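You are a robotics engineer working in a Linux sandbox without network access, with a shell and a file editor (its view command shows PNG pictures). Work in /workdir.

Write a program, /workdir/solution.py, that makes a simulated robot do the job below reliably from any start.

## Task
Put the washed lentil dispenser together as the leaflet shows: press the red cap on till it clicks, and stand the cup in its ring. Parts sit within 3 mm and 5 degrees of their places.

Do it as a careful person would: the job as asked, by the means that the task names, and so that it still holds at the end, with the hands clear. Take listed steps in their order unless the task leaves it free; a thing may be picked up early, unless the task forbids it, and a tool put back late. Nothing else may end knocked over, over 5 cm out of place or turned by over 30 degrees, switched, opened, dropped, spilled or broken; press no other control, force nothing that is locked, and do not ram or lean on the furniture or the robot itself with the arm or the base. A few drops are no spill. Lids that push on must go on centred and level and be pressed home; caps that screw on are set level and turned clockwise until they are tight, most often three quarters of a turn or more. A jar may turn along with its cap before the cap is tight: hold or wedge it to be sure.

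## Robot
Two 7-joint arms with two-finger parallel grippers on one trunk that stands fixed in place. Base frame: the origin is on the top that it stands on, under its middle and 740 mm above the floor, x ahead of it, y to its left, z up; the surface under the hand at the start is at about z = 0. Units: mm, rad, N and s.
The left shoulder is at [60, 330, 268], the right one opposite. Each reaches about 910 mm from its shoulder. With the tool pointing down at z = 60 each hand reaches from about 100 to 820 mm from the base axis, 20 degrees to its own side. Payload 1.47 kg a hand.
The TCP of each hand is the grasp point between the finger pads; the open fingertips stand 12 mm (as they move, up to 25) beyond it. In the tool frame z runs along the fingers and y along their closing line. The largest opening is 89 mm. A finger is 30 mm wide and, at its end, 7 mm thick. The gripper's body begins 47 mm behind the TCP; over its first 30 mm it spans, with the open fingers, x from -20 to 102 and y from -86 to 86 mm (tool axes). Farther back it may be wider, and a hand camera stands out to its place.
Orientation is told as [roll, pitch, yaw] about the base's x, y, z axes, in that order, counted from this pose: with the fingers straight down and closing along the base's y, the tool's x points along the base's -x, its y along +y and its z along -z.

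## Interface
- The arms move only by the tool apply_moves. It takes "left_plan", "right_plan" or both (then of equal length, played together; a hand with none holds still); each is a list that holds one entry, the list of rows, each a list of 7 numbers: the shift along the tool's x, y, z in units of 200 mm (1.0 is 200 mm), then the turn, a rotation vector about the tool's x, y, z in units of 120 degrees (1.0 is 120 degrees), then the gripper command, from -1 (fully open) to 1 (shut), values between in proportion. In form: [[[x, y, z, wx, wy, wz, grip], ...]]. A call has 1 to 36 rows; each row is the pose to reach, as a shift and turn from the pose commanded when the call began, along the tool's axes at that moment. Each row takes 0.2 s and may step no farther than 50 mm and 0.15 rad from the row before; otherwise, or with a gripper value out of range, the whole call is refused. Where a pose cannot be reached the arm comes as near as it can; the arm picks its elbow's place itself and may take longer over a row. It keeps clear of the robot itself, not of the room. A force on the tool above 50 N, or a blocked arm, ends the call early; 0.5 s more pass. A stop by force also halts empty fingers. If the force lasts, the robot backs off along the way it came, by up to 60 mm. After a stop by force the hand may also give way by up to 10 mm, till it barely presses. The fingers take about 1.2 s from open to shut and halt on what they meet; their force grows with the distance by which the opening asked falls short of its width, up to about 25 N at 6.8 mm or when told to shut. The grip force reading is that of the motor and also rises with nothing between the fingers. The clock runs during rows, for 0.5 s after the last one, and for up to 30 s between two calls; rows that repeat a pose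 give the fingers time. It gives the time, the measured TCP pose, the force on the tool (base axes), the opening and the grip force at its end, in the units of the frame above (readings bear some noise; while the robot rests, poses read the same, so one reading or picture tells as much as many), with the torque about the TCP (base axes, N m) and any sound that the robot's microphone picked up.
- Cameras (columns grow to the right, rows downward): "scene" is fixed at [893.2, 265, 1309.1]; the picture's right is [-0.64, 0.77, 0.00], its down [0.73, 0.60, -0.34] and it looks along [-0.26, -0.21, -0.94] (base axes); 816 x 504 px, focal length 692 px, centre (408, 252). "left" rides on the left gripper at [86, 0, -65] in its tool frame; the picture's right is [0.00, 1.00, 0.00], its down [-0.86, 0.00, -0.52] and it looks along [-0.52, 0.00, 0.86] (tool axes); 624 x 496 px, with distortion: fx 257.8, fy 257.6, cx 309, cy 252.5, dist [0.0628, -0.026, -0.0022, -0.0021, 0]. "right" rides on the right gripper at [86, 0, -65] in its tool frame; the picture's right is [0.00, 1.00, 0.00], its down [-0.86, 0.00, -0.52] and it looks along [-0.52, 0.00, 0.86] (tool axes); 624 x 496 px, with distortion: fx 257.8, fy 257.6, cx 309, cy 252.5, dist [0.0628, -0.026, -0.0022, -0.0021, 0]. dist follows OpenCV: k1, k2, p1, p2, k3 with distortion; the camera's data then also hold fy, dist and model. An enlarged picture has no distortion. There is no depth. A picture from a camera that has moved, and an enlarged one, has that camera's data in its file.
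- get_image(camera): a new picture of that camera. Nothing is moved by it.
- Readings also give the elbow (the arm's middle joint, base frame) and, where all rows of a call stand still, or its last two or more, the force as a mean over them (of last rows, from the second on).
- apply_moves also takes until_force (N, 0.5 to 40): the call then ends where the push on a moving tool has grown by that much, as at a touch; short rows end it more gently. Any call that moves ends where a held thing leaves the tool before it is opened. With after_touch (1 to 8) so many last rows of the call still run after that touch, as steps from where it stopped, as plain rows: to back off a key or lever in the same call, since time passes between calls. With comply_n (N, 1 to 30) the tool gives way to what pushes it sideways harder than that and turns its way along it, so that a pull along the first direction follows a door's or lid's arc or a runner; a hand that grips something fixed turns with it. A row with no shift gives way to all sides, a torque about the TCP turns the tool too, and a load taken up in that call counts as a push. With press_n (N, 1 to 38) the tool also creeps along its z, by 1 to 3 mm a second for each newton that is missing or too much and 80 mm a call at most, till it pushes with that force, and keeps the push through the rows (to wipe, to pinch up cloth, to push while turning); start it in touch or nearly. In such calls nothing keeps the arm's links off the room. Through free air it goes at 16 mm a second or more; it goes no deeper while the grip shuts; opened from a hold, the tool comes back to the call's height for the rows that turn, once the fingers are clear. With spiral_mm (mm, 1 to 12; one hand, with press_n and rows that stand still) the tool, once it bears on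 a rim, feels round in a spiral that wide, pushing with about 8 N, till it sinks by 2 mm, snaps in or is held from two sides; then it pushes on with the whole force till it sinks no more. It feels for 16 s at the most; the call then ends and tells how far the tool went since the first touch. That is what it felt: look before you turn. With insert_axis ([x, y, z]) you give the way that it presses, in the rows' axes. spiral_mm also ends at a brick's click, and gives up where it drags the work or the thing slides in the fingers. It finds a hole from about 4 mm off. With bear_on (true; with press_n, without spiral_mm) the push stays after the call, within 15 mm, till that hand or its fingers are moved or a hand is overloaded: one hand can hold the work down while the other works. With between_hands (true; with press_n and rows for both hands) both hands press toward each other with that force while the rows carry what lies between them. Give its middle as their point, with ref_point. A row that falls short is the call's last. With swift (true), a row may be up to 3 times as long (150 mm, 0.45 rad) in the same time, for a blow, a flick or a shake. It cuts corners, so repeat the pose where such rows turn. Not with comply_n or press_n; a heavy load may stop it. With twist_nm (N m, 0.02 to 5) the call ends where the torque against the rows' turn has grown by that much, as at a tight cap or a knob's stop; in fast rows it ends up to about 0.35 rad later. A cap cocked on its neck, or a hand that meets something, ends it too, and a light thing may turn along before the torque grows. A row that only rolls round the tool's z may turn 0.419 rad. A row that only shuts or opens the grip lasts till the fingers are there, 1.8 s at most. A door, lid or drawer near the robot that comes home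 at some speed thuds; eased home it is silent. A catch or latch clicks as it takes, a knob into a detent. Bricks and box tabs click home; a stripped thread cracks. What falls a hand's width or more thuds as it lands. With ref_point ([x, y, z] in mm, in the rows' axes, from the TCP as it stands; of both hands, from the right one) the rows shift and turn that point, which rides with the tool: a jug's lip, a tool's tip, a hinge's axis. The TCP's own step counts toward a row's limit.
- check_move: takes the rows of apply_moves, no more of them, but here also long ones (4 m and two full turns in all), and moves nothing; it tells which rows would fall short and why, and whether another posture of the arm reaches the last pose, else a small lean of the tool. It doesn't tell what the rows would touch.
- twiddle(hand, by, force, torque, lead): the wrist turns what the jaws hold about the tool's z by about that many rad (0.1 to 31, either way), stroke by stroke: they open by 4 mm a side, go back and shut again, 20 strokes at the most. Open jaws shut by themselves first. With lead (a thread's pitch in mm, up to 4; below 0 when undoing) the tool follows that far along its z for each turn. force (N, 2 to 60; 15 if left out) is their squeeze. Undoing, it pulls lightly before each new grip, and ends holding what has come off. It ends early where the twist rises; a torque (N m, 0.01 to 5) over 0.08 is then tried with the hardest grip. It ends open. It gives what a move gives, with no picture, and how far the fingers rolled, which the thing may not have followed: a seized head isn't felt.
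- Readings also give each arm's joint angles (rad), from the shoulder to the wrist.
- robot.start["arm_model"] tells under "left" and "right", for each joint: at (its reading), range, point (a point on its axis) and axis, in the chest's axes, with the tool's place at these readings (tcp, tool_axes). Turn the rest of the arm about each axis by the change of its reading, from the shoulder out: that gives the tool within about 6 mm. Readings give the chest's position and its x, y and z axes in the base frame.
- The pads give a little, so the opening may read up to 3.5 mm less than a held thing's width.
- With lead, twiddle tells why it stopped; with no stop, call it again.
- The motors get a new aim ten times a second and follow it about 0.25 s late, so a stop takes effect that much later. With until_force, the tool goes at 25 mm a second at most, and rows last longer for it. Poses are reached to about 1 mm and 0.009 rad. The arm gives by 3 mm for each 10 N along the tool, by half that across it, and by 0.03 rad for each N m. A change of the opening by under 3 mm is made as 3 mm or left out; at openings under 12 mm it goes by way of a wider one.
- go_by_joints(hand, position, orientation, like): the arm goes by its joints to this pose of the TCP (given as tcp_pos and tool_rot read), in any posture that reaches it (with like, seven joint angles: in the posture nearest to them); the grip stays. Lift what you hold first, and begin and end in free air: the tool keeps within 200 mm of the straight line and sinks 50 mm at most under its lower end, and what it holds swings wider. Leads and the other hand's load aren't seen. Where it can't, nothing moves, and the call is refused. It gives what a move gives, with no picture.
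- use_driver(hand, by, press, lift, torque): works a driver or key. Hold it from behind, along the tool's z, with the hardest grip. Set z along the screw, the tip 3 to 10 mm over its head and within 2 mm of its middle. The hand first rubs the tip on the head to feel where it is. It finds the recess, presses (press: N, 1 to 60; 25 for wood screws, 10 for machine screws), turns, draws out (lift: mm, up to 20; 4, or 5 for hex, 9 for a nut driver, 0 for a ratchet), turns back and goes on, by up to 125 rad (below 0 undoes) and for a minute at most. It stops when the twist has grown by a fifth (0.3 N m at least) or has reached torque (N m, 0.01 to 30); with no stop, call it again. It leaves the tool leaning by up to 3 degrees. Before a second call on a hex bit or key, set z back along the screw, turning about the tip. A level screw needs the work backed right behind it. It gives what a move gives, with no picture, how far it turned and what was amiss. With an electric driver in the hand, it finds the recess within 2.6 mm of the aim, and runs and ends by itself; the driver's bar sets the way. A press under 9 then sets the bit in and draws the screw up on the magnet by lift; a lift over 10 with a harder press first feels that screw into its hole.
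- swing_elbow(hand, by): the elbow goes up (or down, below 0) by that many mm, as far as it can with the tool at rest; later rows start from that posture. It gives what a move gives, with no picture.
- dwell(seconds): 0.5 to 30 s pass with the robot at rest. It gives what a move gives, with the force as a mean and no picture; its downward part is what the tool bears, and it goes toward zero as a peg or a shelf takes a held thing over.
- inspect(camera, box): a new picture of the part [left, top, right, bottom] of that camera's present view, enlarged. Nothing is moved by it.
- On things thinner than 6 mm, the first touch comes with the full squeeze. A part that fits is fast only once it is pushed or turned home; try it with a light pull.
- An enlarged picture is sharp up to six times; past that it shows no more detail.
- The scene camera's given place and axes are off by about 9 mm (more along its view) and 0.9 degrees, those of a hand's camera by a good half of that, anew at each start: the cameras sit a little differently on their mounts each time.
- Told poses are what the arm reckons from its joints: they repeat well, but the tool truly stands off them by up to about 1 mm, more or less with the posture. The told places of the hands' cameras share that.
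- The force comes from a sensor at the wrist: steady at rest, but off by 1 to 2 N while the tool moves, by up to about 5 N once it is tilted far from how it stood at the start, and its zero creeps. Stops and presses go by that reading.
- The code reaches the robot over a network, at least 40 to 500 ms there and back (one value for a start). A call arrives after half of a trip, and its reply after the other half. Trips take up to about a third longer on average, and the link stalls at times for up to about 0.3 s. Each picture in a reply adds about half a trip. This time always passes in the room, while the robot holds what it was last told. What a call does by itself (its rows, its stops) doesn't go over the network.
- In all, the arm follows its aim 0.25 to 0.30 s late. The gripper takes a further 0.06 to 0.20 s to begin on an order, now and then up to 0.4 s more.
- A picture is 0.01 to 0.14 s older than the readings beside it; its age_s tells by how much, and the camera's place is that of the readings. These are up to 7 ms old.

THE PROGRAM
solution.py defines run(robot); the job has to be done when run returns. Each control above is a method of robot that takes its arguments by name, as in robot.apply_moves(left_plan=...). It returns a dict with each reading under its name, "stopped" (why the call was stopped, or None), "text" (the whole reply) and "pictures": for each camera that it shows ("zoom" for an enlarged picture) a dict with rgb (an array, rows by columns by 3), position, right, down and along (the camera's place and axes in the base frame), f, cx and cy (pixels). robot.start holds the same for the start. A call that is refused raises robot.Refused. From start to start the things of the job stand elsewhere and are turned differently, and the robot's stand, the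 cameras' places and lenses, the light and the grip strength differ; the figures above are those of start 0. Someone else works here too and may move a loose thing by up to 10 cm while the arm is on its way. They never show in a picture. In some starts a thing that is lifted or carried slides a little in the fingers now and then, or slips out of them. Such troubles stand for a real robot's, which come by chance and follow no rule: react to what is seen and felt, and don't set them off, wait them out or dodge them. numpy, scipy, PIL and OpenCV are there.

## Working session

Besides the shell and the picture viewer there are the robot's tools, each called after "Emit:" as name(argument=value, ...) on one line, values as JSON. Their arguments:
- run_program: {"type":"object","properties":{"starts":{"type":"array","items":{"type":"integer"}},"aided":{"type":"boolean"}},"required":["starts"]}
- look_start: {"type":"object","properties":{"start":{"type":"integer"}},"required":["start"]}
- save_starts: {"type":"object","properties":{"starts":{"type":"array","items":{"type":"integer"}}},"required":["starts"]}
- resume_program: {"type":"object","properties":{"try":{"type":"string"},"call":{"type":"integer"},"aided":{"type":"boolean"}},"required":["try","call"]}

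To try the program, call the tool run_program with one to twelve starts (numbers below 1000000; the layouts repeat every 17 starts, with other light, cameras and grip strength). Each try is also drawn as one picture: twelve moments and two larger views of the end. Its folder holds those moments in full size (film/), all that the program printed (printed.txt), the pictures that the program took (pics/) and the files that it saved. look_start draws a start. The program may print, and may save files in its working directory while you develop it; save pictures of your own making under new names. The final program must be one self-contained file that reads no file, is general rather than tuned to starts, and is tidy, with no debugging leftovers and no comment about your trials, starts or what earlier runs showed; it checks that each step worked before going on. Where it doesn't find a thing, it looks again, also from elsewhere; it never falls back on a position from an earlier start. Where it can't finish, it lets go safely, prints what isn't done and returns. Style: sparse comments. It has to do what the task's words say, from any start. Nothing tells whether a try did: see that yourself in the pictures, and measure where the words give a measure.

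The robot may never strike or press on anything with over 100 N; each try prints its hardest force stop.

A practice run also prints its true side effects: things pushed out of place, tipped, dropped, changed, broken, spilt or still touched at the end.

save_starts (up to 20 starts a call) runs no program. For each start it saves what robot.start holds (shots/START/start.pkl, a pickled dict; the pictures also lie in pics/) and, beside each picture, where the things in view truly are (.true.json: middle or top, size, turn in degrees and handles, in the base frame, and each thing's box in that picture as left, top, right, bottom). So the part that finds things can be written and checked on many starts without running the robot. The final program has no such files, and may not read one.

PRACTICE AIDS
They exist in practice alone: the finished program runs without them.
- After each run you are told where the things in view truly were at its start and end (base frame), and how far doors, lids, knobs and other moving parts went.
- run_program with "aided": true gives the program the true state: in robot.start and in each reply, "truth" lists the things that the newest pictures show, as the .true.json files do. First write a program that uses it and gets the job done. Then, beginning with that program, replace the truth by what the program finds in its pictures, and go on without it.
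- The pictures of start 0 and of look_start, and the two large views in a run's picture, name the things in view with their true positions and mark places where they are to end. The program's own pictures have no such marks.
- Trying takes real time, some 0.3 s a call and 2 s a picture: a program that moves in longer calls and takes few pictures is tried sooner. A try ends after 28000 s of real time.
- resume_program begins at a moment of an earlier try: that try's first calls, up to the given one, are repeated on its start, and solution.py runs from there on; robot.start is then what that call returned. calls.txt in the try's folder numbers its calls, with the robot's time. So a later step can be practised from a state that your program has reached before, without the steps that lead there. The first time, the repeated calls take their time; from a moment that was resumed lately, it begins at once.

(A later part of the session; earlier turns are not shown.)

```bash
cd /workdir/dev; cat g_eyes.py e_arm.py
```

```text
# ---------------------------------------------------------------- looking

LIKELY, POSSIBLE = 0.3, 0.22
NO_MATCH = Match(None, POSSIBLE, 0, None)
STEEP = 200
STAR = np.r_[np.eye(3), -np.eye(3)]


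def around(name, T, margin=12.0):
    """Corners of a box round the thing."""
    shape = SHAPES[name]
    return apply(T, list(product(*zip(shape.low - margin, shape.high + margin))))


class Eyes:
    """Keeps the places of things up to date with the hands' cameras."""

    def __init__(self, world, arms):
        self.world, self.places, self.arms = world, world.places, arms

    def arm_for(self, point):
        arm = min(self.arms, key=lambda arm: norm(point - arm.chain.shoulder) + 1000 * bool(arm.held))
        arm.other.park()
        return arm

    def from_two_sides(self, arm, centre, distances, extent):
        views = []
        for side in (-17, 17):
            arm.visit([arm.aimed(downward(azimuth, pitch, side * arm.outward), centre, distance)
                       for azimuth in (0, arm.azimuth(centre)) for distance in distances for pitch in (31, 38, 15)])
            views.append(arm.look(centre + extent))
        return views

    def overview(self, arm, centre):
        """Two wide pictures of the table round a point, and then six close ones."""
        views = self.from_two_sides(arm, centre, (520, 450), square(230, 350, 0))
        return views + [arm.look(centre + (x, y, 0) + square(110, 120, 0)) for x in (-105, 105) for y in (-225, 0, 225)]

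    def from_all_round(self, arm, points):
        """Four pictures that hold these points."""
        arm.other.park()
        middle, views = (points.min(0) + points.max(0)) / 2, []
        for swing, pitch, side in ((0, 40, 0), (100, 0, 0), (0, 5, 22), (-100, 0, 0)):
            with suppress(NoWay):
                arm.visit([arm.aimed(downward(arm.azimuth(middle) + swing + extra, pitch + lean, side), middle, distance)
                           for lean in (0, 15) for distance in (330, 380, 430) for extra in (0, 15, -15, -0.3 * swing)])
            views.append(arm.look(points))
        return views

    def best_match(self, name, spot, views, upset=False):
        """The best match round a spot; it counts for less within another part, and for nothing in a fixture."""
        match = best_match(name, spot, views, self.world.covers(pose(spot)), upset)
        if name in SEATS and self.world.room(load_balls(name, match.T), set(SHAPES) - {"leaflet", "stand"}) < -10:
            return NO_MATCH
        within = any(SHAPES[other].beyond(apply(inv(T) @ match.T, SHAPES[name].centre)) == 0
                     for other, T in self.places.items() if other in SEATS and other != name)
        return match._replace(quality=match.quality * (0.7 if within and name in SEATS else 1))

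    def close_match(self, name, spot):
        """The best match round a spot in two new pictures from close by."""
        extent = (SHAPES[name].radius + KINDS[name].span) * STAR
        try:
            views = self.from_two_sides(self.arm_for(spot), spot, (290, 350, 410), extent)
        except NoWay:
            return NO_MATCH
        return best(self.best_match(name, spot, views, upset) for upset in {False, bool(KINDS[name].upset)})

    def pick_out(self, name, overviews):
        """The best match among the spots of the thing's colour; doubtful ones get a closer look."""
        sure, tried = KINDS[name].sure, []
        spots = [ranked for views in overviews for ranked in enumerate(colour_spots(name, views[:2], self.places))]
        for rank, spot in sorted(spots, key=lambda ranked: ranked[0]):
            views = [view for views in overviews for view in views if view.shows(spot[None])[0]][-4:]
            match = self.best_match(name, spot, views)
            if match.quality > sure:
                return match
            tried.append((match.quality - 0.1 * rank, match, spot))
        found = best([NO_MATCH] + [match for _, match, _ in tried])
        for _, _, spot in sorted(tried, key=lambda one: -one[0])[:3 * (name in SEATS)]:
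            if found.quality < sure:
                found = best([found, self.close_match(name, spot)])
        return found

    def search(self, name):
        """Finds a thing anew: at its last place, round that place, then all over the table."""
        last = apply(self.places.get(name, at(480)), SHAPES[name].centre)
        found = self.close_match(name, last) if name in SEATS else NO_MATCH
        for x, y in (np.clip(last[:2], (420, -400), (560, 400)), (530, 290), (530, -290), (400, 0)):
            if found.quality < KINDS[name].sure - 0.05:
                centre = np.array([x, y, 20.0])
                found = best([found, self.pick_out(name, [self.overview(self.arm_for(centre), centre)])])
        if found.T is None:
            raise Missing(name, "is nowhere to be seen")
        self.world.put(name, found.T)
        if name + " rest" not in self.places:
            self.note_rest(name)

    def survey(self):
        centres = [np.array([530, 290 * arm.outward, 20.0]) for arm in self.arms]
        overviews = [self.overview(self.arm_for(centre), centre) for centre in centres]
        self.note("stand", best(self.pick_out("stand", [views]) for views in overviews))
        if "stand" not in self.places:
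            self.search("stand")
        for arm, views in list(zip(self.arms, overviews))[::-1]:
            self.calibrate(arm)
            for view in views:
                view.T = view.told @ arm.correction
        for name, centre, pitches in (("leaflet", (190, 0, 130), (-15, 0)), ("basket", (305, -590, 80), (10, 20))):
            arm.visit([arm.aimed(downward(azimuth, pitch), centre, distance)
                       for distance in (500, 450) for pitch in pitches for azimuth in (0, -30, 30, 60, -60)])
            self.note(name, best_match(name, np.array(centre), [arm.look(centre + 270 * STAR)], {}))
        for name in ("sieve", "wheel", "cup", "cap", "tray", "axle", "lid", "housing", "hopper"):
            self.note(name, self.pick_out(name, overviews))
        for arm, views in zip(self.arms, overviews):
            self.note(f"{arm.side} board", self.pick_out(f"{arm.side} board", [views[:2]]))

    def note(self, name, match):
        if match.quality > POSSIBLE:
            self.places[name] = match.T
            self.note_rest(name)

    def note_rest(self, name):
        """The small parts lie in rests, which the fingers have to keep clear of."""
        if name + " rest" in SHAPES:
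            T = self.places[name]
            self.places[name + " rest"] = pose(T[:3, 3]) @ turn(Z, heading(T[:3, 0]))

    def calibrate(self, arm):
        """Measures how the hand's camera sits on its mount, from four views of the stand."""
        stand = self.places["stand"]
        views = self.from_all_round(arm, around("stand", stand, 20))
        for mm, degrees in ((11, 2), (3, 1), (1.5, 0.5)):
            matches = [fit("stand", stand, [view], {}, mm, degrees) for view in views]
            correction, stand = mount_correction(views, matches)
            for view in views:
                view.T = view.told @ correction
        log("calib", *["%.2f %.1f %.1f |" % (m.quality, *apart(m.T, stand)) for m in matches])
        if not all(match.quality > LIKELY and near(match.T, stand, 3, 1) for match in matches):
            raise Setback("the views of the stand disagree")
        arm.correction, self.places["stand"] = correction, stand

    def review(self):
        """Looks the dispenser over, and gives the fitted parts that have left their places."""
        names, gone = ["stand", *self.world.fitted], []
        points = np.concatenate([around(name, self.places[name]) for name in names])
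        views = self.from_all_round(self.arm_for(points.mean(0)), points)
        for name in names:
            guess = self.places[name]
            covers = {other: T for other, T in self.world.covers(guess).items() if other not in gone}
            match = fit(name, guess, views, covers, 2, 2)
            log("review", name, "q %.2f seen %.2f" % (match.quality, match.seen), _d(guess, match.T), _d(LEVEL, inv(self.places["stand"]) @ match.T))
            if name == "stand":
                self.world.put(name, match.T)
            elif match.seen > 0.4 and match.quality < 0.18 and not (name == "wheel" and "axle" in names):
                gone.append(name)
        return gone

    def match(self, arm, name, guess, views, *slack):
        covers = self.world.covers(guess) | ({arm.held: arm.T @ arm.hold} if arm.held else {})
        return fit(name, guess, views, covers, *slack)

    def see(self, arm, name, guess, mm, degrees, views=None):
        """The pose of a thing that should be near the guess."""
        match = self.match(arm, name, guess, views or [arm.look(around(name, guess))], mm, degrees)
        if match.quality < 0.7 * KINDS[name].sure:
            raise Missing(name)
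        return match.T

    def watch(self, arm, name, guess, views):
        """Adds a picture to the views of a part that should lie still, and measures it in all of them."""
        views.append(arm.look(around(name, guess)))
        if len(views) > 1:
            self.see(arm, name, guess, 2, 2, views[-1:])
        T = self.places[name] = self.see(arm, name, guess, 4, 4, views)
        if not near(T, guess, 10, 15):
            raise Setback(f"the {name} has moved")
        return T

    def see_held(self, arm, view=None):
        """Measures how the part sits between the fingers; if it matches worse than before, it may have slid."""
        if arm.gap < 1:
            raise Setback(f"the {arm.held} has slipped out")
        if arm.pinch.blind:
            return
        name, guess, axes = arm.held, arm.T @ arm.settled_hold, arm.T[:3, :3]
        mm, degrees = np.array([[5, 2.5, 5], [3, 8, 3]])
        wide = None if view else arm.look(around(name, guess, 20))
        share, slid = 0.3 if view else 0.5, None
        match = self.match(arm, name, guess, [view or wide], share * mm, share * degrees, axes)
        if match.quality < 0.8 * arm.clarity:
            wide = wide or arm.look(around(name, guess, 20))
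            slides = [arm.T @ at(x, 0, z) @ turn(Y, swing) @ arm.settled_hold
                      for x, z in ((0, 0), (0, 10), (-10, 4), (10, 4)) for swing in (0, -20, 20)]
            slid = max((self.match(arm, name, T, [wide], mm, degrees, axes) for T in slides),
                       key=lambda one: one.quality * min(one.seen, 0.2))
            if slid.quality > 1.2 * match.quality and slid.seen > 0.12:
                match = slid
        if match.quality < POSSIBLE:
            raise Fumbled(f"the {name} cannot be made out in the hand")
        arm.hold, arm.clarity = inv(arm.T) @ match.T, match.quality
        if match is slid or not view:
            arm.settled_hold = arm.hold
        if match is slid and not near(match.T, guess, 4, 4):
            raise Setback(f"the {name} has slid in the fingers")

    def see_stand(self, arm, views=None):
        """Notes the stand's place; a view of little of it, or from low down, only tells whether it has stayed."""
        guess = self.places["stand"]
        views = views or [arm.look(around("stand", guess))]
        stayed, moved = (self.match(arm, "stand", guess, views, (mm, mm, 0.1), (0.03, 0.03, 0.6 * mm)) for mm in (0.5, 5))
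        match = moved if moved.quality > (1.2 if len(views) == 1 else 1) * stayed.quality else stayed
        if match.seen > 0.05 and (match.quality < POSSIBLE or not near(match.T, guess, 10, 4)):
            raise Missing("stand")
        if match.seen > 0.15 and views[0].eye[2] > STEEP:
            self.world.put("stand", match.T)

    def see_mate(self, arm, name, views):
        """The part's seat, going by the thing it goes on as far as that is in plain view."""
        mate = SEATS[name].mate
        tilt, least = (0.1, 0.15) if mate == "stand" else (0.3, 0.07)
        match = self.match(arm, mate, self.places[mate], views, (1.5, 1.5, 0.4), (tilt, tilt, 1.5))
        if match.seen > 0.18 and match.quality < POSSIBLE:
            raise Missing(mate)
        plain = match.seen > least and match.quality > POSSIBLE and (mate != "stand" or views[0].eye[2] > STEEP)
        return (match.T if plain else self.places[mate]) @ SEATS[name].T

    def see_seat(self, arm):
        """Measures the held part and what it goes on in one picture, and gives the seat."""
        mate = SEATS[arm.held].mate
        view = arm.look(np.r_[around(arm.held, arm.T @ arm.hold, 6), around(mate, self.places[mate], 6)])
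        self.see_held(arm, view)
        return self.see_mate(arm, arm.held, [view])

    def face(self, arm, T, bearings, pitches, distances):
        """Aims the camera at a part from one of these bearings in its own frame, if the arm can."""
        with suppress(NoWay):
            arm.visit([arm.aimed(downward(heading(T[:3, 0]) + bearing, pitch), T[:3, 3], distance)
                       for bearing, pitch, distance in product(bearings, pitches, distances)])

    def look_over(self, arm, name):
        """Pictures of a part that has been let go, with what it sits on."""
        T, mate, views = self.places[name], SEATS[name].mate, []
        stand = around("stand", self.places["stand"])
        if name in ("tray", "cup"):
            for side in (-1, 1):
                self.face(arm, T, side * np.array([45, 70, 25, 95, 0, 120]) - 90, (-22, -10, 2), (300, 370))
                views.append(arm.look(stand))
        elif name == "lid":
            views = self.from_all_round(arm, np.r_[stand, around(name, T)])
        elif name == "axle":
            self.face(arm, T, (90, -90, 120, -60, 60, -120, 0, 180), (20, 35), (210,))
        self.see_stand(arm, views)
        return views or [arm.look(np.r_[around(name, T), around(mate, self.places[mate], 4)])]


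class World:
    """Where things are believed to be."""

    def __init__(self):
        self.places = {"room": np.eye(4), "unseen": np.eye(4)}
        self.fitted = []

    def put(self, name, T):
        """Notes a thing's place; the fitted parts go with the stand."""
        for part in self.fitted if name == "stand" else ():
            self.places[part] = T @ inv(self.places[name]) @ self.places[part]
        self.places[name] = T

    def room(self, balls, skip=(), enough=50.0):
        """Least distance between each set of balls and the things, as far as it is less than enough."""
        flat = balls.reshape(-1, 4)
        room = np.minimum(flat[:, 2] - flat[:, 3], enough)
        for name, T in self.places.items():
            if name not in skip:
                shape, local = SHAPES[name], apply(inv(T), flat[:, :3])
                close = shape.beyond(local) - flat[:, 3] < room
                room[close] = np.minimum(room[close], shape.distance(local[close]) - flat[close, 3])
        return room.reshape(balls.shape[:-1]).min(-1)

    def covers(self, T):
        """The things that may hide something at this place."""
        return {name: place for name, place in self.places.items()
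                if name in ("stand", *SEATS) and norm((place - T)[:2, 3]) < 100 + SHAPES[name].radius}


# ---------------------------------------------------------------- arms

TRAVEL_ROOM = 22.0
JOINT_WEIGHTS = np.array([1.0, 1.0, 0.7, 0.7, 0.5, 0.5, 0.25])


def downward(azimuth, pitch=0.0, side=0.0):
    """The hand from above, its camera toward the azimuth and its fingers swung that way by the pitch."""
    return turn(Z, azimuth) @ turn(Y, -pitch) @ turn(X, 180 + side)


class Link:
    """Passes calls to the robot and keeps its latest readings."""

    def __init__(self, robot):
        self.robot, self.reading, self.last = robot, dict(robot.start), None
        self.clicked = False

    def call(self, control, **arguments):
        try:
            reply = getattr(self.robot, control)(**arguments)
        except self.robot.Refused as refusal:
            raise Setback(f"{control} was refused: {refusal}")
        self.reading.update(reply)
        self.last = control
        self.clicked |= any(sound in reply["text"].partition("heard:")[2] for sound in ("snap", "click"))
        return reply


class Arm:
    def __init__(self, link, world, side):
        start = link.reading
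        self.link, self.world, self.side, self.other = link, world, side, None
        chest = pose(start["chest position"], rot(rotvec(np.array(start["chest axes"]).T)))
        self.chain = Chain(start["arm_model"][side], chest)
        self.lens = {key: value for key, value in start["pictures"][side].items() if key != "rgb"}
        self.size = np.array(start["pictures"][side]["rgb"].shape[1::-1])
        self.mount = inv(self.T) @ camera_pose(self.lens)
        self.correction = np.eye(4)
        self.opening = OPEN
        self.held, self.pinch, self.hold, self.settled_hold, self.clarity = None, None, None, None, 0.0
        self.way_out, self.rest = [], np.zeros(3)
        self.outward = np.sign(self.chain.shoulder[1])
        homes = self.chain.postures((pose(self.chain.shoulder + (290, 10 * self.outward, 130)) @ downward(0))[None])[0]
        self.home = homes[self.strain(homes).argmin()]
        self.parked = self.balls(self.home)

    def read(self, name):
        return np.array(self.link.reading[f"{self.side}_{name}"], float)

    @property
    def T(self):
        return pose(self.read("tcp_pos"), Rotation.from_euler("xyz", self.read("tool_rot")).as_matrix()) @ DOWN

    @property
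    def q(self):
        return self.read("joint angles")

    @property
    def gap(self):
        return float(self.read("finger_gap"))

    @property
    def force(self):
        return self.read("wrist_force")

    @property
    def grip_now(self):
        return self.pinch._replace(T=inv(self.hold))

    def hand(self):
        balls = hand_balls(self.gap)
        return balls if self.held is None else np.r_[balls, load_balls(self.held, self.hold)]

    def balls(self, q=None):
        q = self.q if q is None else q
        base = [(*self.chain.shoulder[:2], z, 80) for z in (70, 170, 270)]
        return np.r_[carried(self.chain.forward(q)[0], self.hand()), self.chain.link_balls(q), base]

    def room(self, q):
        """Least distance of the arm, hand and load from everything else, for each posture."""
        hand = carried(self.chain.forward(q)[0], self.hand())
        whole = np.concatenate([hand, self.chain.link_balls(q)], -2)
        return np.min([self.world.room(whole), ball_room(whole, self.other.balls()),
                       ball_room(hand, self.balls()[-3:])], axis=0)

    def strain(self, q):
        """A cost for awkward postures and for those in which the shoulder brushes the leaflet."""
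        others = set(SHAPES) - {"leaflet" if "leaflet" in self.world.places else "unseen"}
        room = self.world.room(self.chain.shoulder_balls(q), others, 10)
        return self.chain.strain(q) + 0.16 * (10 - room) + 7 * ramp(room, 6, 2)

    def route(self, goal, margin=TRAVEL_ROOM):
        """Postures that lead to the goal through free space, found on a lazily checked roadmap."""
        ends = np.array([self.q, goal])
        tools, slack = self.chain.forward(ends)[0], np.minimum(self.room(ends) - 2, margin)
        raised = [self.chain.follow(ends, at(z=rise) @ tools, 6, 200.0)[0] for rise in (50, 110, 190)]
        known = np.concatenate([ends, *raised])
        spread = RNG.dirichlet(np.full(8, 0.3), 150) @ known + RNG.normal(0, 0.3, (150, 7)) - 0.2 * np.eye(7)[1]
        nodes = np.r_[known[2:], spread]
        nodes = np.r_[ends, nodes[(self.chain.margin(nodes) > 0.1) & (self.room(nodes) > margin + 5)]]
        lengths = norm((nodes[:, None] - nodes) * JOINT_WEIGHTS) + 0.2
        checked = set()
        while len(checked) < 500:
            before = dijkstra(lengths, indices=1, return_predecessors=True)[1]
            if before[0] < 0:
                break
            path = [0]
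            while path[-1] != 1:
                path.append(before[path[-1]])
            for a, b in zip(path, path[1:]):
                if (a, b) not in checked:
                    checked |= {(a, b), (b, a)}
                    qs = np.linspace(nodes[a], nodes[b], 2 + int(lengths[a, b] / 0.03))
                    needed = (slack + 60 * norm((qs[:, None] - ends) * JOINT_WEIGHTS)).min(1)
                    if (self.room(qs) < np.minimum(needed, margin)).any():
                        lengths[a, b] = lengths[b, a] = 0
                        break
            else:
                return nodes[path]
        if margin > 12:
            return self.route(goal, margin - 4)
        raise NoWay(f"no free way for the {self.side} arm")

    def travel(self, goal):
        route = self.route(goal)
        for a, b in zip(route, route[1:]):
            legs = int(np.ceil((np.abs(b - a) / (0.7, 0.7, 0.9, 0.9, 1.2, 1.2, 2.8)).max()))
            for q in np.linspace(a, b, legs + 1)[1:]:
                T = self.chain.forward(q)[0] @ DOWN
                angles = Rotation.from_matrix(T[:3, :3]).as_euler("xyz")
                try:
                    stopped = self.link.call("go_by_joints", hand=self.side, position=T[:3, 3].tolist(),
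                                             orientation=angles.tolist(), like=q.tolist())["stopped"]
                except Setback:
                    stopped = self.play(self.chain.forward(np.linspace(self.q, q, 37)[1:])[0])
                if stopped:
                    raise Setback(f"the {self.side} arm was stopped: {stopped}")

    def visit(self, tools):
        """Goes to the first of these tool poses that is easy to reach."""
        tools = np.array(tools)
        q, miss = self.chain.follow(self.chain.postures(tools), tools[:, None])
        room = self.room(q)
        cost = 0.3 * np.arange(len(tools))[:, None] + 0.3 * norm((q - self.q) * JOINT_WEIGHTS) + self.strain(q)
        cost = np.where((miss < 1) & (room > TRAVEL_ROOM), cost + 20 / room.clip(1, 60), np.inf).ravel()
        if cost.min() == np.inf:
            raise NoWay(f"the {self.side} arm cannot get there")
        self.travel(q.reshape(-1, 7)[cost.argmin()])

    def park(self):
        if np.abs(self.q - self.home).max() > 0.2:
            self.travel(self.home)

    def azimuth(self, point):
        return heading(point - self.chain.shoulder)

    def aimed(self, orientation, point, distance):
        """The tool pose of that orientation from which the camera sees the point clear of the fingers."""
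        return pose(point) @ orientation @ pose(-apply(self.mount, distance * unit((0, -0.2, 1))))

    def look(self, points):
        """An enlarged picture that holds these points."""
        if self.link.last not in ("dwell", "inspect"):
            self.link.call("dwell", seconds=0.5)
        local = apply(inv(self.T @ self.mount @ self.correction), points)
        flat = np.clip(local[:, :2] / np.maximum(local[:, 2:], 1), -1.3, 1.3)
        squares = (flat ** 2).sum(1, keepdims=True)
        k1, k2 = self.lens.get("dist", (0, 0))[:2]
        pixels = self.lens["f"] * flat * (1 + k1 * squares + k2 * squares ** 2) + (self.lens["cx"], self.lens["cy"])
        low, high = np.clip(pixels.min(0), 0, self.size), np.clip(pixels.max(0), 0, self.size)
        half = np.clip(((high - low) / self.size).max(), 1 / 7, 0.95) * self.size / 2
        middle = np.clip((low + high) / 2, half, self.size - half)
        reply = self.link.call("inspect", camera=self.side, box=[*map(float, middle - half), *map(float, middle + half)])
        return View(reply["pictures"]["zoom"], self.correction, carried(self.T, jaw_balls(self.gap)))

    def assess(self, paths, hands, skip):
        """A cost and the postures for each path of straight tool moves; the cost is infinite where it can't be done."""
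        costs, postures = np.full(len(paths), np.inf), np.zeros((*paths.shape[:2], 7))
        live = np.flatnonzero((paths[:, :, 2, 2] < -0.25).all(1)
                              & (norm(apply(paths, -150 * Z) - self.chain.shoulder) < 790).all(1))
        if not len(live):
            return costs, postures
        dense = np.concatenate(np.linspace(paths[live, :-1], paths[live, 1:], 6), axis=1)
        room = self.world.room(carried(dense, hands[live, None]), [*skip, "unseen"], 10).min(1)
        live, room = live[room > 0.6], room[room > 0.6]
        if not len(live):
            return costs, postures
        q, track, cost = self.chain.postures(paths[live, 0]), [], 0
        for k in range(paths.shape[1]):
            q, miss = self.chain.follow(q, paths[live, k, None], 4)
            links = self.chain.link_balls(q)
            free = np.minimum(self.world.room(links, ["unseen"]), ball_room(links, self.other.parked))
            swing = np.abs(q - track[-1]).max(-1) if track else 0 * miss
            possible = (miss < 0.3) & (free > 10) & (swing < 0.9)
            cost = np.maximum(cost, np.where(possible, self.strain(q) + 10 / free.clip(1, 50), np.inf))
            track.append(q)
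        costs[live] = cost.min(1) + 1.5 / room.clip(1, 10) + 1.5 * (1 + paths[live, 0, 2, 2])
        postures[live] = np.stack(track, 2)[np.arange(len(live)), cost.argmin(1)]
        return costs, postures

    def rows(self, poses):
        grip = 1 - 2 * self.opening / OPEN
        local = inv(self.T) @ np.array(poses)
        turns = rotvec(local[:, :3, :3]) / np.radians(120)
        return [np.c_[local[:, :3, 3] / 200, turns, np.full(len(local), grip)].tolist()]

    def play(self, poses, **options):
        return self.link.call("apply_moves", **{f"{self.side}_plan": self.rows(poses)}, **options)["stopped"]

    def nudge(self, shifts, **options):
        """Rows that count from the pose last commanded, so that a push is kept."""
        self.play([pose(shift) @ self.T for shift in shifts], **options)

    def move(self, goal, step=30.0, **options):
        """A straight move; tells why it stopped, if it did."""
        while True:
            poses = between(self.T, goal, step)
            stopped = self.play(poses[:36], **options)
            if stopped or len(poses) <= 36:
                return stopped

    def glide(self, goal, step=30.0, **options):
        stopped = self.move(goal, step, **options)
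        if stopped or not near(self.T, goal, 5, 2):
            raise Setback(f"the {self.side} hand fell short: {stopped}")

    def settle(self, goal):
        for _ in range(3):
            if not near(self.T, goal, 3, 2):
                self.glide(goal, 5, until_force=7)
            elif not near(self.T, goal, 0.3, 0.2):
                self.glide(goal)

    def relax(self):
        """Gives way until the hand bears no more than it did in free air."""
        for _ in range(3):
            if norm(self.force - self.rest) > 1.6:
                self.nudge([0.35 * (self.force - self.rest)] * 2)

    def grip(self, opening):
        if opening != self.opening:
            self.opening = opening
            self.play([self.T])

    def rise(self):
        """Goes straight up until there is room to travel."""
        for _ in range(4):
            goal = at(z=35) @ self.T
            if self.room(self.q[None])[0] > TRAVEL_ROOM or self.chain.follow(self.q, goal, 4)[1] > 1:
                return
            self.move(goal)
```

```bash
cd /workdir/dev; cat d_kin.py f_plan.py x_log.py
```

```text
# ---------------------------------------------------------------- kinematics and free space

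OPEN = 88.8


def fingertip(gap):
    """How far the fingertips stand beyond the TCP."""
    return np.sqrt(55 ** 2 - (gap / 2 - 8.9) ** 2) - 30


def mirrored(balls):
    return np.array(balls + [(x, -y, z, r) for x, y, z, r in balls], float)


def finger_balls(gap):
    """The fingers as balls (x, y, z, radius) in the tool frame."""
    tip, half = fingertip(gap), gap / 2
    balls = [(x, half + 3.5, tip - back, 3.5) for x in np.linspace(-11.5, 11.5, 5) for back in (3.5, 10.5)]
    balls += [(x, half + 6.5, tip - back, 6.5) for x in (-8.5, 0, 8.5) for back in (21, 32)]
    return mirrored(balls + [(0, half + 15, tip - 46, 16)])


def hand_balls(gap, margin=0, finger_margin=0):
    sides = [(0, gap / 2 + 25, fingertip(gap) - 63, 19), (0, 33, -69, 24), (0, 26, -97, 33), (0, 17, -128, 41),
             (0, 42, -162, 24)]
    middle = [(0, 0, -69, 24), (0, 0, -162, 45), (-40, 0, -102, 29), (86, 0, -65, 27), (62, 0, -103, 22),
              (0, 0, -205, 50), (0, 0, -255, 52)]
    return np.r_[finger_balls(gap) + (0, 0, 0, finger_margin), np.r_[mirrored(sides), middle] + (0, 0, 0, margin)]


def jaw_balls(gap):
    """What the hand's camera sees of the hand."""
    balls = hand_balls(gap)
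    return balls[(balls[:, 2] > -70) & (balls[:, 0] < 50)]


@cache
def spread_points(name):
    """Points all over the part, as far from each other as can be."""
    points = np.r_[SHAPES[name].corners, SHAPES[name].samples[:, :3]]
    chosen, gaps = [], norm(points - SHAPES[name].centre)
    for _ in range(60):
        chosen.append(points[gaps.argmax()])
        gaps = np.minimum(gaps, norm(points - chosen[-1]))
    return np.array(chosen)


def load_balls(name, T):
    return carried(T, np.insert(spread_points(name), 3, 0, axis=1))


def carried(T, balls):
    points = apply(T, balls[..., :3])
    return np.concatenate([points, np.broadcast_to(balls[..., 3:], points.shape[:-1] + (1,))], axis=-1)


def ball_room(A, b):
    """Least distance between each set of balls in A and the balls b."""
    squares = (A[..., :3] ** 2).sum(-1)[..., None] + (b[:, :3] ** 2).sum(-1) - 2 * A[..., :3] @ b[:, :3].T
    return (np.sqrt(np.abs(squares)) - A[..., 3:] - b[:, 3]).min((-1, -2))


class Chain:
    """An arm's kinematics, for many postures at a time."""

    def __init__(self, model, chest):
        self.zero = np.array(model["at"], float)
        self.low, self.high = np.array(model["range"], float).T
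        self.points = apply(chest, model["point"])
        self.axes = unit(model["axis"]) @ chest[:3, :3].T
        self.tool = chest @ pose(model["tcp"], rot(rotvec(np.array(model["tool_axes"]).T)))
        self.twists = np.zeros((7, 4, 4))
        self.twists[:, :3, :3] = np.cross(np.eye(3), self.axes[:, None])
        self.twists[:, :3, 3] = np.cross(self.points, self.axes)
        self.shoulder = self.points[1]

    def forward(self, q):
        """The tool's pose, and each joint's point and axis."""
        T, points, axes = np.eye(4), [], []
        for k, K in enumerate(self.twists):
            d = (q[..., k] - self.zero[k])[..., None, None]
            T = T @ (np.eye(4) + np.sin(d) * K + (1 - np.cos(d)) * (K @ K))
            points.append(apply(T, self.points[k]))
            axes.append(T[..., :3, :3] @ self.axes[k])
        return T @ self.tool, np.stack(points, -2), np.stack(axes, -2)

    def follow(self, q, goal, rounds=2, damping=1.0):
        """Postures that reach the goals with the least joint motion, and what is left of the way."""
        for k in range(rounds + 1):
            T, points, axes = self.forward(q)
            R = goal[..., :3, :3] @ np.swapaxes(T[..., :3, :3], -1, -2)
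            left = np.concatenate([goal[..., :3, 3] - T[..., :3, 3],
                                   200 * rotvec(R.reshape(-1, 3, 3)).reshape(R.shape[:-1])], -1)
            if k == rounds:
                return q, norm(left)
            J = np.concatenate([np.cross(axes, T[..., None, :3, 3] - points), 200 * axes], -1)
            step = (J @ np.linalg.solve(np.swapaxes(J, -1, -2) @ J + damping * np.eye(6), left[..., None]))[..., 0]
            q = q + step / np.maximum(1, 2 * np.abs(step).max(-1, keepdims=True))

    def postures(self, goals, swivels=(0, -0.5, 0.5, -1.1, 1.1)):
        """For each goal, one posture for each way of holding the elbow."""
        way = goals[:, :3, 3] - 200 * goals[:, :3, 2] - self.shoulder
        up = np.sign(self.axes[0, 2])
        q = np.zeros((len(goals), len(swivels), 7)) + (0, 0.3, 0, 1.6, 0, 1.2, 0)
        q[..., 0] = up * np.arctan2(way[:, 1], way[:, 0])[:, None] - 0.7 * np.array(swivels)
        q[..., 2] = swivels
        R = np.swapaxes(self.forward(q)[0][..., :3, :3], -1, -2) @ goals[:, None, :3, :3]
        roll = np.arctan2(R[..., 1, 0] - R[..., 0, 1], R[..., 0, 0] + R[..., 1, 1])
        q[..., 6] = roll * np.sign(self.axes[6] @ self.tool[:3, 2])
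        q = self.follow(q, goals[:, None], 10, 200.0)[0]
        return (q + np.pi) % (2 * np.pi) - np.pi

    def margin(self, q):
        return np.minimum(q - self.low, self.high - q).min(-1)

    def link_balls(self, q):
        _, p, a = self.forward(q)
        shoulder, top, elbow, wrist = (p[..., k, :] for k in (1, 2, 3, 5))
        forearm = a[..., 4, :] * np.sign(((wrist - elbow) * a[..., 4, :]).sum(-1, keepdims=True))
        points = [shoulder + (top - shoulder) * share for share in (0.5, 0.8)] + [elbow]
        points += [wrist - forearm * back for back in (280, 210, 140, 70, 0)]
        radii = np.broadcast_to([[70], [70], [85], [65], [58], [58], [64], [74]], q.shape[:-1] + (8, 1))
        return np.concatenate([np.stack(points, -2), radii], -1)

    def shoulder_balls(self, q):
        """The upper arm's bulge beside the shoulder joint."""
        _, p, a = self.forward(q)
        upper, aside = unit(p[..., 2, :] - self.shoulder), 68 * a[..., 1, :]
        points = np.stack([self.shoulder + aside + upper * length for length in (0, 50, 100)], -2)
        return np.insert(points, 3, 58, axis=-1)

    def strain(self, q):
        """A cost for postures near joint limits, stretched out or with the elbow far to a side."""
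        margin = self.margin(q)
        cost = 2 * np.clip(0.5 - margin, 0, None) + 2 * np.clip(0.9 - q[..., 3], 0, None)
        cost += np.clip(0.4 - np.abs(q[..., 5]), 0, None) + 0.2 * np.abs(q[..., 2])
        return np.where(margin > 0.12, cost, np.inf)


# ---------------------------------------------------------------- choosing grips and ways

Way = namedtuple("Way", "cost arm grip tools postures part offsets")
LIFT = at(z=140)


def cheapest(ways):
    return min(ways, key=lambda way: way.cost, default=None)


def used(ways, arm, count=None):
    """The grips in this arm's ways, the cheapest first; of too many, the best few and a random choice of the rest."""
    grips = list({id(way.grip): way.grip for way in sorted(ways, key=lambda way: way.cost) if way.arm is arm}.values())
    return grips[:3] + [grips[k] for k in 3 + RNG.permutation(len(grips[3:]))[:count]]


def followed(firsts, seconds):
    """Those of the first ways after which one of the second can follow in the same grip, at the cost of both."""
    costs = {(way.arm, id(way.grip)): way.cost for way in sorted(seconds, key=lambda way: -way.cost)}
    return [way._replace(cost=way.cost + costs[way.arm, id(way.grip)])
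            for way in firsts if (way.arm, id(way.grip)) in costs]


def aloft(T):
    return at(z=max(0, 175 - T[2, 3])) @ T


def rate(arm, options, skip, margins=(0, 0)):
    """The possible ones among ways that have no postures yet."""
    widths = {(way.grip.opening, way.grip.width + 1) for way in options}
    hands = {pair: np.r_[hand_balls(pair[0], *margins), finger_balls(pair[1])] for pair in widths}
    ways = []
    for first in range(0, len(options), 200):
        batch = options[first:first + 200]
        costs, postures = arm.assess(np.array([way.tools for way in batch]),
                                     np.array([hands[way.grip.opening, way.grip.width + 1] for way in batch]), skip)
        ways += [way._replace(cost=way.cost + cost, postures=q)
                 for way, cost, q in zip(batch, costs, postures) if cost < np.inf]
    return ways


def ways_to_take(arm, name, places, grips):
    """Ways to come down on the part at each of these places and lift it; backward, they set it down."""
    options = []
    for T, grip, S in product(places, grips, SEATS[name].turns):
        G = T @ S @ grip.T
        if G[2, 2] < -0.25:
            tools = [aloft(G @ BACK_OFF), G @ BACK_OFF, G, LIFT @ G]
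            options.append(Way(grip.cost, arm, grip, tools, None, T @ S, None))
    return rate(arm, options, [name])


def ways_to_fit(arm, name, seat, grips, finger_margin):
    """Ways to bring the part to its seat and draw the hand back."""
    ways, loose = [], [other for other in SEATS if other not in arm.world.fitted and other != name]
    for offsets in WAYS_IN[name]:
        stops = np.array([seat @ pose(offset) for offset in dict.fromkeys([*offsets, (*offsets[-1][:2], 0), (0, 0, 0)])])
        swept = load_balls(name, np.concatenate(np.linspace(stops[:-1], stops[1:], 6)))
        if arm.world.room(swept, set(SHAPES) - {"leaflet", *loose}).min() > 4:
            options = []
            for grip, S in product(grips, [TIPPED] if name == "tray" else SEATS[name].turns):
                G = stops @ S @ grip.T
                if G[0, 2, 2] < -0.25:
                    tools = [*G, G[-1] @ BACK_OFF, aloft(G[-1] @ BACK_OFF)]
                    options.append(Way(len(offsets) - 2, arm, grip, tools, None, S, offsets))
            ways += rate(arm, options, [name], (3, finger_margin))
    return ways


def finger_on(face, orientation):
    """The tool pose of that orientation whose shut fingertips touch the middle of a face that looks along +x."""
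    corners = np.array(list(product((-14, 14), (-6.5, 6.5), [fingertip(0) - 1])))
    depth = apply(orientation, corners)[:, 0]
    touching = corners[depth < depth.min() + 2].mean(0)
    return face @ at(apply(orientation, touching)[0] - depth.min() + 1, 0, 0) @ orientation @ pose(-touching)


def ways_to_push(arm, face):
    """Ways to set the shut fingers on a face."""
    options, shut = [], Grip(None, 0, 0, 0, False)
    for lean, side, roll in product((12, 25, 40, 55), range(-60, 61, 20), range(0, 360, 90)):
        orientation = turn(X, side) @ turn(Y, lean) @ downward(roll)
        tools = [finger_on(face @ at(*offset), orientation) for offset in ((30, 0, 55), (18, 0, 0), (0, 0, 0))]
        options.append(Way(0.3 * (roll == 180), arm, shut, tools, None, orientation, None))
    return rate(arm, options, ["axle", "cap"])


def with_backing(way, backings):
    """The cheapest backing way that keeps clear of this way's arm, and the cost of the two."""
    def body(one, k):
        return np.r_[carried(one.tools[k], hand_balls(one.grip.opening)), one.arm.chain.link_balls(one.postures[k])]

    if not backings:
        return np.inf, None
    own = np.concatenate([body(way, k) for k in (1, 2)])
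    room = ball_room(np.array([np.r_[body(backing, 0), body(backing, 2)] for backing in backings]), own)
    costs = np.where(room > 6, np.array([backing.cost for backing in backings]) + 25 / room.clip(1, 40), np.inf)
    crossing = 4 * ramp((backings[0].tools[2] - way.tools[2])[1, 3] * way.arm.outward, 30, 80)
    return way.cost + costs.min() + crossing, backings[costs.argmin()]


def free_places(world, name, count, attitude=None):
    """Level places, on a board or on the bare table, where the part could be set down with room round it."""
    if attitude is None:
        attitude = {"wheel": turn(X, 45), "axle": turn(Y, -13.5)}.get(name, LEVEL)
    attitude = pose(R=attitude[:3, :3]) @ pose(-SHAPES[name].centre)
    attitude = at(z=-apply(attitude, SHAPES[name].corners)[:, 2].min()) @ attitude
    outline = apply(attitude, spread_points(name)) * (1, 1, 0)
    foot, shadow = outline + 6 * unit(outline) + 4 * Z, np.insert(np.r_[outline + 22 * Z, outline / 2 + 22 * Z], 3, 0, axis=1)
    boards, places = [board for board in world.places if "board" in board], []
    for _ in range(3000):
        T = at(RNG.uniform(350, 610), RNG.uniform(-480, 380)) @ turn(Z, RNG.uniform(0, 360))
        raised = np.zeros(len(foot))
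        for board in boards:
            raised += SHAPES[board].distance(apply(inv(world.places[board]) @ T, foot)) < 0
        if raised.min() == raised.max() and world.room(carried(T, shadow), [name, "unseen", *boards]) > 18:
            places.append(at(z=9 * raised[0]) @ T @ attitude)
            if len(places) == count:
                break
    return places


# ======== development logging
import pickle, time, traceback, os, sys
np.set_printoptions(suppress=True,precision=1,linewidth=170)
NAMES={'stand':'dispenser stand','tray':'drip tray','housing':'wheel housing','wheel':'paddle wheel','axle':'knob axle','cap':'axle cap','hopper':'lentil hopper','sieve':'stone sieve','lid':'hopper lid','cup':'portion cup','leaflet':'dispenser leaflet','left board':'wheel board','right board':'hopper board','basket':'clothes basket'}
_L=dict(n=0,pic=0,truth={},clock=0,t0=time.process_time(),job=None)
_f=open('log.txt','w');_sees=open('sees.pkl','wb');_matches=open('matches.pkl','wb')
def log(*a): _print('%d'%_L['n'],*a,file=_f,flush=True)
_print=print
def say(*a): log('PRINT',*a);_print(_L['n'],len(_L['job'].fitted),*[str(x)[:90] for x in a])
def _v(v): return ','.join('%g'%(round(float(x),1)+0) for x in v)
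def _d(A,B):
    d=difference(A,B);return '%s|%s'%(_v(d[:3]),_v(np.degrees(d[3:])))
_call=Link.call
def call(self,control,**k):
    try: r=_call(self,control,**k)
    except Setback as e: log('REFUSED',e);raise
    _L['n']+=1;_L['clock']=r.get('clock',_L['clock'])
    for t in r.get('truth',[]) or []: _L['truth'][t['name']]=t
    if control=='apply_moves':
        o={a:b for a,b in k.items() if 'plan' not in a}
        for s in('left','right'):
            if s+'_plan' in k and (o or r['stopped'] or not np.any(np.abs(np.array(k[s+'_plan'][0])[:,:6])>1e-6)) and len(k)-len(o)==1:
                log('  move',s,len(k[s+'_plan'][0]),o,'->',_v(r[s+'_tcp_pos']),'F',_v(r[s+'_wrist_force']),'gap',r[s+'_finger_gap'],r['stopped'] or '')
    if 'heard' in r['text']: log('  HEARD',r['text'].partition('heard')[2][:60].replace('\n',' '))
    if r['stopped'] and 'as much as was asked' not in r['stopped']: log('  STOP',control,r['stopped'])
    return r
Link.call=call
_look=Arm.look
def look(self,points):
    v=_look(self,points);v.n=_L['n'];v.pic=self.link.reading['pictures']['zoom'];return v
Arm.look=look
def _truth(n,T):
    t=_L['truth'].get(NAMES[n])
    if not t or T is None: return ''
    return 'err %s y %.1f/%d t %.1f/%d'%(_v(apply(T,SHAPES[n].centre)-t['centre']),heading(T[:3,0]),t['yaw'],angle(T[:3,2],Z),t['tilt'])
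def _overlay(v,n,T,tag):
    if not hasattr(v,'im'): v.im=np.ascontiguousarray((v.rgb[...,::-1]*255).astype(np.uint8))
    P,D,ok=SHAPES[n].outline(apply(inv(T),v.eye));P=apply(T,P)
    for u in v.project(P[ok&v.shows(P)]): cv2.circle(v.im,tuple(int(q) for q in u*8),8,(255,0,255) if tag else (0,255,255),-1,cv2.LINE_AA,3)
    cv2.imwrite('o%04d.jpg'%v.n,v.im,[cv2.IMWRITE_JPEG_QUALITY,85])
_fit=fit
def fit(name,guess,views,covers,*a):
    m=_fit(name,guess,views,covers,*a)
    if sys._getframe(1).f_code.co_name=='match' and len(a)>2 and a[0][0]==5: _L['slides']=_L.get('slides',[])+['%.2f'%m.quality]
    elif sys._getframe(1).f_code.co_name=='match':
        j=_L['job'];held=any(x.held==name for x in j.arms)
        log('see',name,'held' if held else '','q %.2f seen %.2f'%(m.quality,m.seen),'v%d'%len(views),'d',_d(guess,m.T),_truth(name,m.T))
        [_overlay(v,name,m.T,held) for v in views];v=views[-1]
        pickle.dump(dict(n=v.n,name=name,T=m.T,q=m.quality,held=held,covers=covers,told=v.told,cam=v.T,f=v.f,mid=v.middle,hand=v.hand,truth=_L['truth'].get(NAMES[name]),fitted=list(j.fitted)),_sees);_sees.flush()
    return m
_bm=best_match
def best_match(name,spot,views,covers,upset=False):
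    m=_bm(name,spot,views,covers,upset)
    pickle.dump(dict(n=[v.n for v in views],name=name,spot=spot,upset=upset,T=m.T,q=m.quality,covers=covers,cams=[(v.T,v.f,v.middle,v.hand) for v in views],truth=_L['truth'].get(NAMES[name])),_matches);_matches.flush()
    log('match',name,spot,'upset' if upset else '',len(views),'q %.2f seen %.2f'%(m.quality,m.seen),_truth(name,m.T));return m
def _wrap(cls,name,show):
    f=getattr(cls,name)
    def g(self,*a,**k):
        try: r=f(self,*a,**k)
        except Setback as e: log(name,'SETBACK',e);raise
        show(self,r,*a);return r
    setattr(cls,name,g)
def _way(w): return w and '%s cost %.1f grip %s z %s lean %.0f'%(w.arm.side,w.cost,w.grip.T[:3,3],w.grip.T[:3,2],angle(w.tools[1][:3,2],-Z))
_wrap(Eyes,'calibrate',lambda s,r,arm:log('calibrated',arm.side,_d(np.eye(4),arm.correction),_truth('stand',s.places['stand'])))
_wrap(Job,'plan',lambda s,r,name:log('NO PLAN',name) if not r else log('PLAN',name,'%.1f'%r[0],_way(r[1]),'DOWN',r[2] and r[2].part[:3,3]))
def _held(s,r,arm,*a):
    if _L.get('slides'): log('slides',*_L.pop('slides'),'->',_truth(arm.held,arm.T@arm.hold))
_wrap(Eyes,'see_held',_held)
def _save(s,r,*a):
    j=_L['job'];pickle.dump(dict(places=dict(j.places),fitted=list(j.fitted),cor=[x.correction for x in j.arms],open=[x.opening for x in j.arms],held=[(x.held,x.hold,x.held and tuple(x.pinch)) for x in j.arms]),open('state%04d.pkl'%_L['n'],'wb'));log('STATE',j.fitted,a)
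_wrap(Eyes,'survey',_save);_wrap(Job,'confirm',lambda s,r,arm,n:_save(s,r,n))
_init=Job.__init__
def init(self,robot):
    if robot.start['clock']>1:
        robot.start['pictures']={s:robot.get_image(camera=s)['pictures'][s] for s in('left','right')}
    _init(self,robot);_L['job']=self
    if os.path.exists('/workdir/dev/resume.pkl') and robot.start['clock']>1:
        d=pickle.load(open('/workdir/dev/resume.pkl','rb'));self.places.update(d['places']);self.fitted+=d['fitted']
        for x,c,o,h in zip(self.arms,d['cor'],d['open'],d['held']): x.correction,x.opening=c,o;x.held,x.hold,x.pinch=h[0],h[1],h[0] and Grip(*h[2])
        self.eyes.survey=lambda:None
Job.__init__=init
_run=run
def run(robot):
    globals()['print']=say
    try: _run(robot)
    except Exception: log(traceback.format_exc());_print(traceback.format_exc().strip().split('\n')[-1][-200:])
    try:
        tr=_L['truth'];t=tr[NAMES['stand']];P={'stand':pose(t['centre'])@turn(Z,t['yaw'])@pose(-SHAPES['stand'].centre)};out=[]
        for n in SEATS:
            P[n]=P[SEATS[n].mate]@SEATS[n].T;out.append('%s %s'%(n,_v(apply(inv(P[n]),np.array(tr[NAMES[n]]['centre']))-SHAPES[n].centre+(0,0,.7))))
        log('TRUE',*out)
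    except Exception: pass
    log('END');_print('calls',_L['n'],'clock',_L['clock'],'cpu %.0f'%(time.process_time()-_L['t0']))
```

```bash
cd /workdir/runs/040_start53; sed -n 80,100p calls.txt | cut -c1-260; grep -n "" log.txt | sed -n 1,60p | cut -c1-200; cat printed.txt | head -30
```

```text
80 116.7 s inspect
81 127.4 s go_by_joints
82 129.2 s go_by_joints
83 130.8 s go_by_joints
84 132.5 s go_by_joints
85 133.6 s dwell
86 133.7 s inspect
87 135.6 s go_by_joints
88 137.5 s go_by_joints
89 139.4 s go_by_joints
90 140.5 s dwell
91 140.6 s inspect
92 144.9 s go_by_joints
93 146.5 s go_by_joints
94 148.0 s go_by_joints
95 149.5 s go_by_joints
96 150.7 s dwell
97 150.8 s inspect
98 153.1 s go_by_joints
99 154.2 s dwell
100 154.3 s inspect
1:28 match stand [460. -80.  13.]  3 q 0.49 seen 1.25 err -1.3,6.6,2.6 y 47.7/48 t 0.6/0
2:28 match stand [468. -44.  13.]  3 q 0.34 seen 0.82 err -0.3,-5.9,1.7 y 48.1/48 t 0.2/0
3:42 calib 0.58 0.5 0.2 | 0.58 0.3 0.2 | 0.52 0.6 0.2 | 0.56 0.2 0.2 |
4:42 calibrated left -1.2,0.8,8|0.1,0.1,0.2 err -2,-1.2,0 y 47.9/48 t 0.2/0
5:57 calib 0.64 0.8 0.0 | 0.62 0.5 0.1 | 0.65 0.9 0.1 | 0.59 0.4 0.0 |
6:57 calibrated right 5.5,-0.5,3.5|0,0,-0.2 err -1.4,0.7,-0.5 y 47.9/48 t 0.2/0
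7:60 match leaflet [190   0 130]  1 q 0.69 seen 1.00 err -4,-0.1,-2.3 y 92.5/92 t 0.1/0
8:63 match basket [ 305 -590   80]  1 q 0.43 seen 0.90 
9:63 match sieve [ 376. -312.   22.]  3 q 0.61 seen 2.36 err -2.9,0,-0.1 y 101.4/101 t 0.7/0
10:63 match wheel [ 360. -360.   38.]  4 q 0.23 seen 2.04 err -73.6,-587.5,-12.1 y 10.2/0 t 31.2/90
11:63 match wheel [448. 240.  38.]  3 q 0.34 seen 1.86 err -2.3,-1.9,-0.1 y 89.9/0 t 7.7/90
12:63 match wheel [ 336. -312.   38.]  3 q 0.30 seen 2.04 err -103.3,-554.2,-3.5 y 97.8/0 t 21.3/90
13:63 match wheel [440. 548.  38.]  3 q 0.19 seen 1.64 err -11.6,297.6,-6.9 y -0.5/0 t 31.2/90
14:63 match wheel [ 364. -268.   38.]  3 q 0.24 seen 1.78 err -88.2,-519.9,-0.8 y 12.3/0 t 6.9/90
15:63 match wheel [492. 548.  38.]  3 q 0.12 seen 1.81 err 44.6,322.5,-17.6 y -3.5/0 t 53.4/90
16:71 match wheel [448. 240.  38.]  2 q 0.52 seen 1.18 err -1.4,-1.4,0.3 y 89.9/0 t 6.7/90
17:71 match wheel [448. 240.  38.] upset 2 q 0.19 seen 1.32 err -1.7,-15.1,-10 y 112.6/0 t 98.9/90
18:71 match cup [636. 188.  35.]  4 q 0.43 seen 2.72 err -1,-2.1,-1.7 y 133.2/133 t 0.4/0
19:71 match cap [576. 132.  18.]  4 q 0.47 seen 2.78 err -1.2,-2.3,-1.1 y 90.1/-179 t 0.9/90
20:71 match tray [ 668. -500.   14.]  3 q 0.44 seen 1.77 err -4.4,1.3,1 y 160.5/161 t 10.4/9
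21:71 match axle [636. -32.  30.]  4 q 0.08 seen 2.54 err 80.4,-252.8,-10.9 y 101.8/92 t 10.3/90
22:71 match axle [528. 252.  30.]  4 q 0.45 seen 2.88 err -1.2,-1.1,-1.1 y 90.3/92 t 10.6/90
23:71 match lid [648. -44.  15.]  4 q 0.40 seen 2.07 err -2.8,-1.5,1.7 y 95.9/96 t 0.4/0
24:71 match lid [648. -24.  15.]  4 q 0.38 seen 2.16 err -2.6,-1.4,1.7 y 96.0/96 t 0.9/0
25:71 match lid [ 708. -676.   15.]  2 q 0.08 seen 0.87 err 85.5,-625.8,5.4 y 90.4/96 t 5.0/0
26:71 match lid [424. 112.  15.]  3 q 0.22 seen 1.74 err -219.6,154.1,2.8 y -0.0/96 t 3.4/0
27:71 match lid [ 620. -668.   15.]  2 q 0.01 seen 0.85 err -6,-636.5,10.4 y 3.5/96 t 9.5/0
28:80 match lid [648. -44.  15.]  2 q 0.54 seen 1.15 err -0.9,-0.4,0 y 96.0/96 t 0.3/0
29:80 match lid [648. -44.  15.] upset 2 q 0.39 seen 0.69 err -1,-0.4,-13.9 y 6.1/96 t 179.5/0
30:80 match housing [ 680. -628.   70.]  2 q 0.13 seen 1.00 err 252.6,-732.8,-5 y 4.6/90 t 8.3/0
31:80 match housing [428. 124.  70.]  3 q 0.49 seen 1.56 err -0.8,-1.3,0.8 y 90.0/90 t 2.1/0
32:80 match hopper [ 336. -460.   55.]  3 q 0.31 seen 2.75 err -2.7,0.5,0.1 y 46.2/-134 t 8.6/8
33:80 match hopper [276. 488.  55.]  2 q 0.16 seen 1.11 err -66.1,961.8,-1 y 90.5/-134 t 16.2/8
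34:80 match hopper [ 412. -424.   55.]  4 q 0.12 seen 3.64 err 24.6,32.8,-1.6 y 48.3/-134 t 12.6/8
35:80 match hopper [ 684. -612.   55.]  3 q 0.16 seen 2.13 err 348.7,-127,-2.6 y 179.4/-134 t 8.8/8
36:91 match hopper [ 336. -460.   55.]  2 q 0.26 seen 2.00 err -1.3,0.3,-2.3 y 46.4/-134 t 7.9/8
37:91 match hopper [ 336. -460.   55.] upset 2 q 0.20 seen 2.00 err -4.6,8.5,2.6 y 25.6/-134 t 86.3/8
38:93   STOP go_by_joints stopped (left hand): the force on the tool passed its limit at 50 N (the readings are from after the stop); the commanded pose is now the measured one
39:93 survey SETBACK the left arm was stopped: stopped (left hand): the force on the tool passed its limit at 50 N (the readings are from after the stop); the commanded pose is now the measured one
40:93 PRINT Setback: the left arm was stopped: stopped (left hand): the force on the tool passed its limit at 50 N (the readings are from after the stop); the commanded pose is now the measured one.
41:119 match stand [456. -88.  13.]  3 q 0.51 seen 1.25 err -2.5,0.1,0.5 y 47.9/48 t 0.4/0
42:119 match stand [464. -44.  13.]  3 q 0.39 seen 0.86 err -1.8,-2.2,-0.3 y 47.8/48 t 0.2/0
43:133 calib 0.53 0.3 0.1 | 0.59 0.2 0.1 | 0.53 0.5 0.2 | 0.57 0.2 0.2 |
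44:133 calibrated left -0.9,0.9,8.2|0.1,0.1,0.3 err -2.1,-1.4,-0.3 y 47.8/48 t 0.2/0
45:148 calib 0.64 0.8 0.3 | 0.61 1.1 0.2 | 0.65 1.1 0.2 | 0.60 1.3 0.6 |
46:148 calibrated right 7,1.3,3.5|0.3,-0.3,0.1 err -1.6,1.2,0 y 47.4/48 t 0.5/0
47:151 match leaflet [190   0 130]  1 q 0.59 seen 0.95 err -6.7,-0.2,5 y 100.7/101 t 0.1/0
48:155 match basket [ 305 -590   80]  1 q 0.45 seen 0.90 err -3.1,2.5,3.6 y 89.8/90 t 0.2/0
49:155 match sieve [ 376. -312.   22.]  3 q 0.60 seen 2.36 err -1.4,2.4,0.8 y 101.0/101 t 1.2/0
50:155 match wheel [ 344. -336.   38.]  4 q 0.31 seen 2.20 err -100.8,-563.7,-8.3 y 100.7/0 t 17.9/90
51:155 match wheel [448. 240.  38.]  3 q 0.36 seen 1.86 err -1.8,-1.9,-0.7 y 89.8/0 t 7.8/90
52:155 match wheel [ 336. -284.   38.]  3 q 0.24 seen 1.57 err -105.7,-539.7,-9.6 y 102.8/0 t 16.6/90
53:155 match wheel [436. 548.  38.]  3 q 0.18 seen 1.52 err -10,295.6,-4.9 y -0.3/0 t 31.7/90
54:155 match wheel [ 384. -264.   38.]  3 q 0.27 seen 1.44 err -56.3,-515.7,-11.7 y 10.0/0 t 4.1/90
55:164 match wheel [448. 240.  38.]  2 q 0.59 seen 1.16 err -1.6,-1.8,0.5 y 89.9/0 t 6.9/90
56:164 match wheel [448. 240.  38.] upset 2 q 0.18 seen 1.27 err -1.8,-14.2,-7.7 y 134.9/0 t 93.7/90
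57:164 match cup [636. 188.  35.]  4 q 0.41 seen 2.71 err -1,-2.6,-0.5 y 133.0/133 t 0.6/0
58:164 match cup [684. 224.  35.]  3 q 0.37 seen 2.36 err -1.2,-2.6,0.3 y 133.1/133 t 0.4/0
59:164 match cup [316. 608.  35.]  2 q 0.20 seen 1.51 err -311.3,372.2,7 y 131.4/133 t 15.2/0
60:172 match cup [636. 188.  35.]  2 q 0.45 seen 1.57 err -0.9,-1.8,0.2 y 133.3/133 t 1.0/0
93 0 Setback: the left arm was stopped: stopped (left hand): the force on the tool passed its l
248 0 Setback: the tray has slid in the fingers.
767 8 Setback: the cup is not where it should be.
793 8 Setback: the cup is not where it should be.
910 9 The dispenser is put together.
calls 910 clock 1337.1 cpu 273
```

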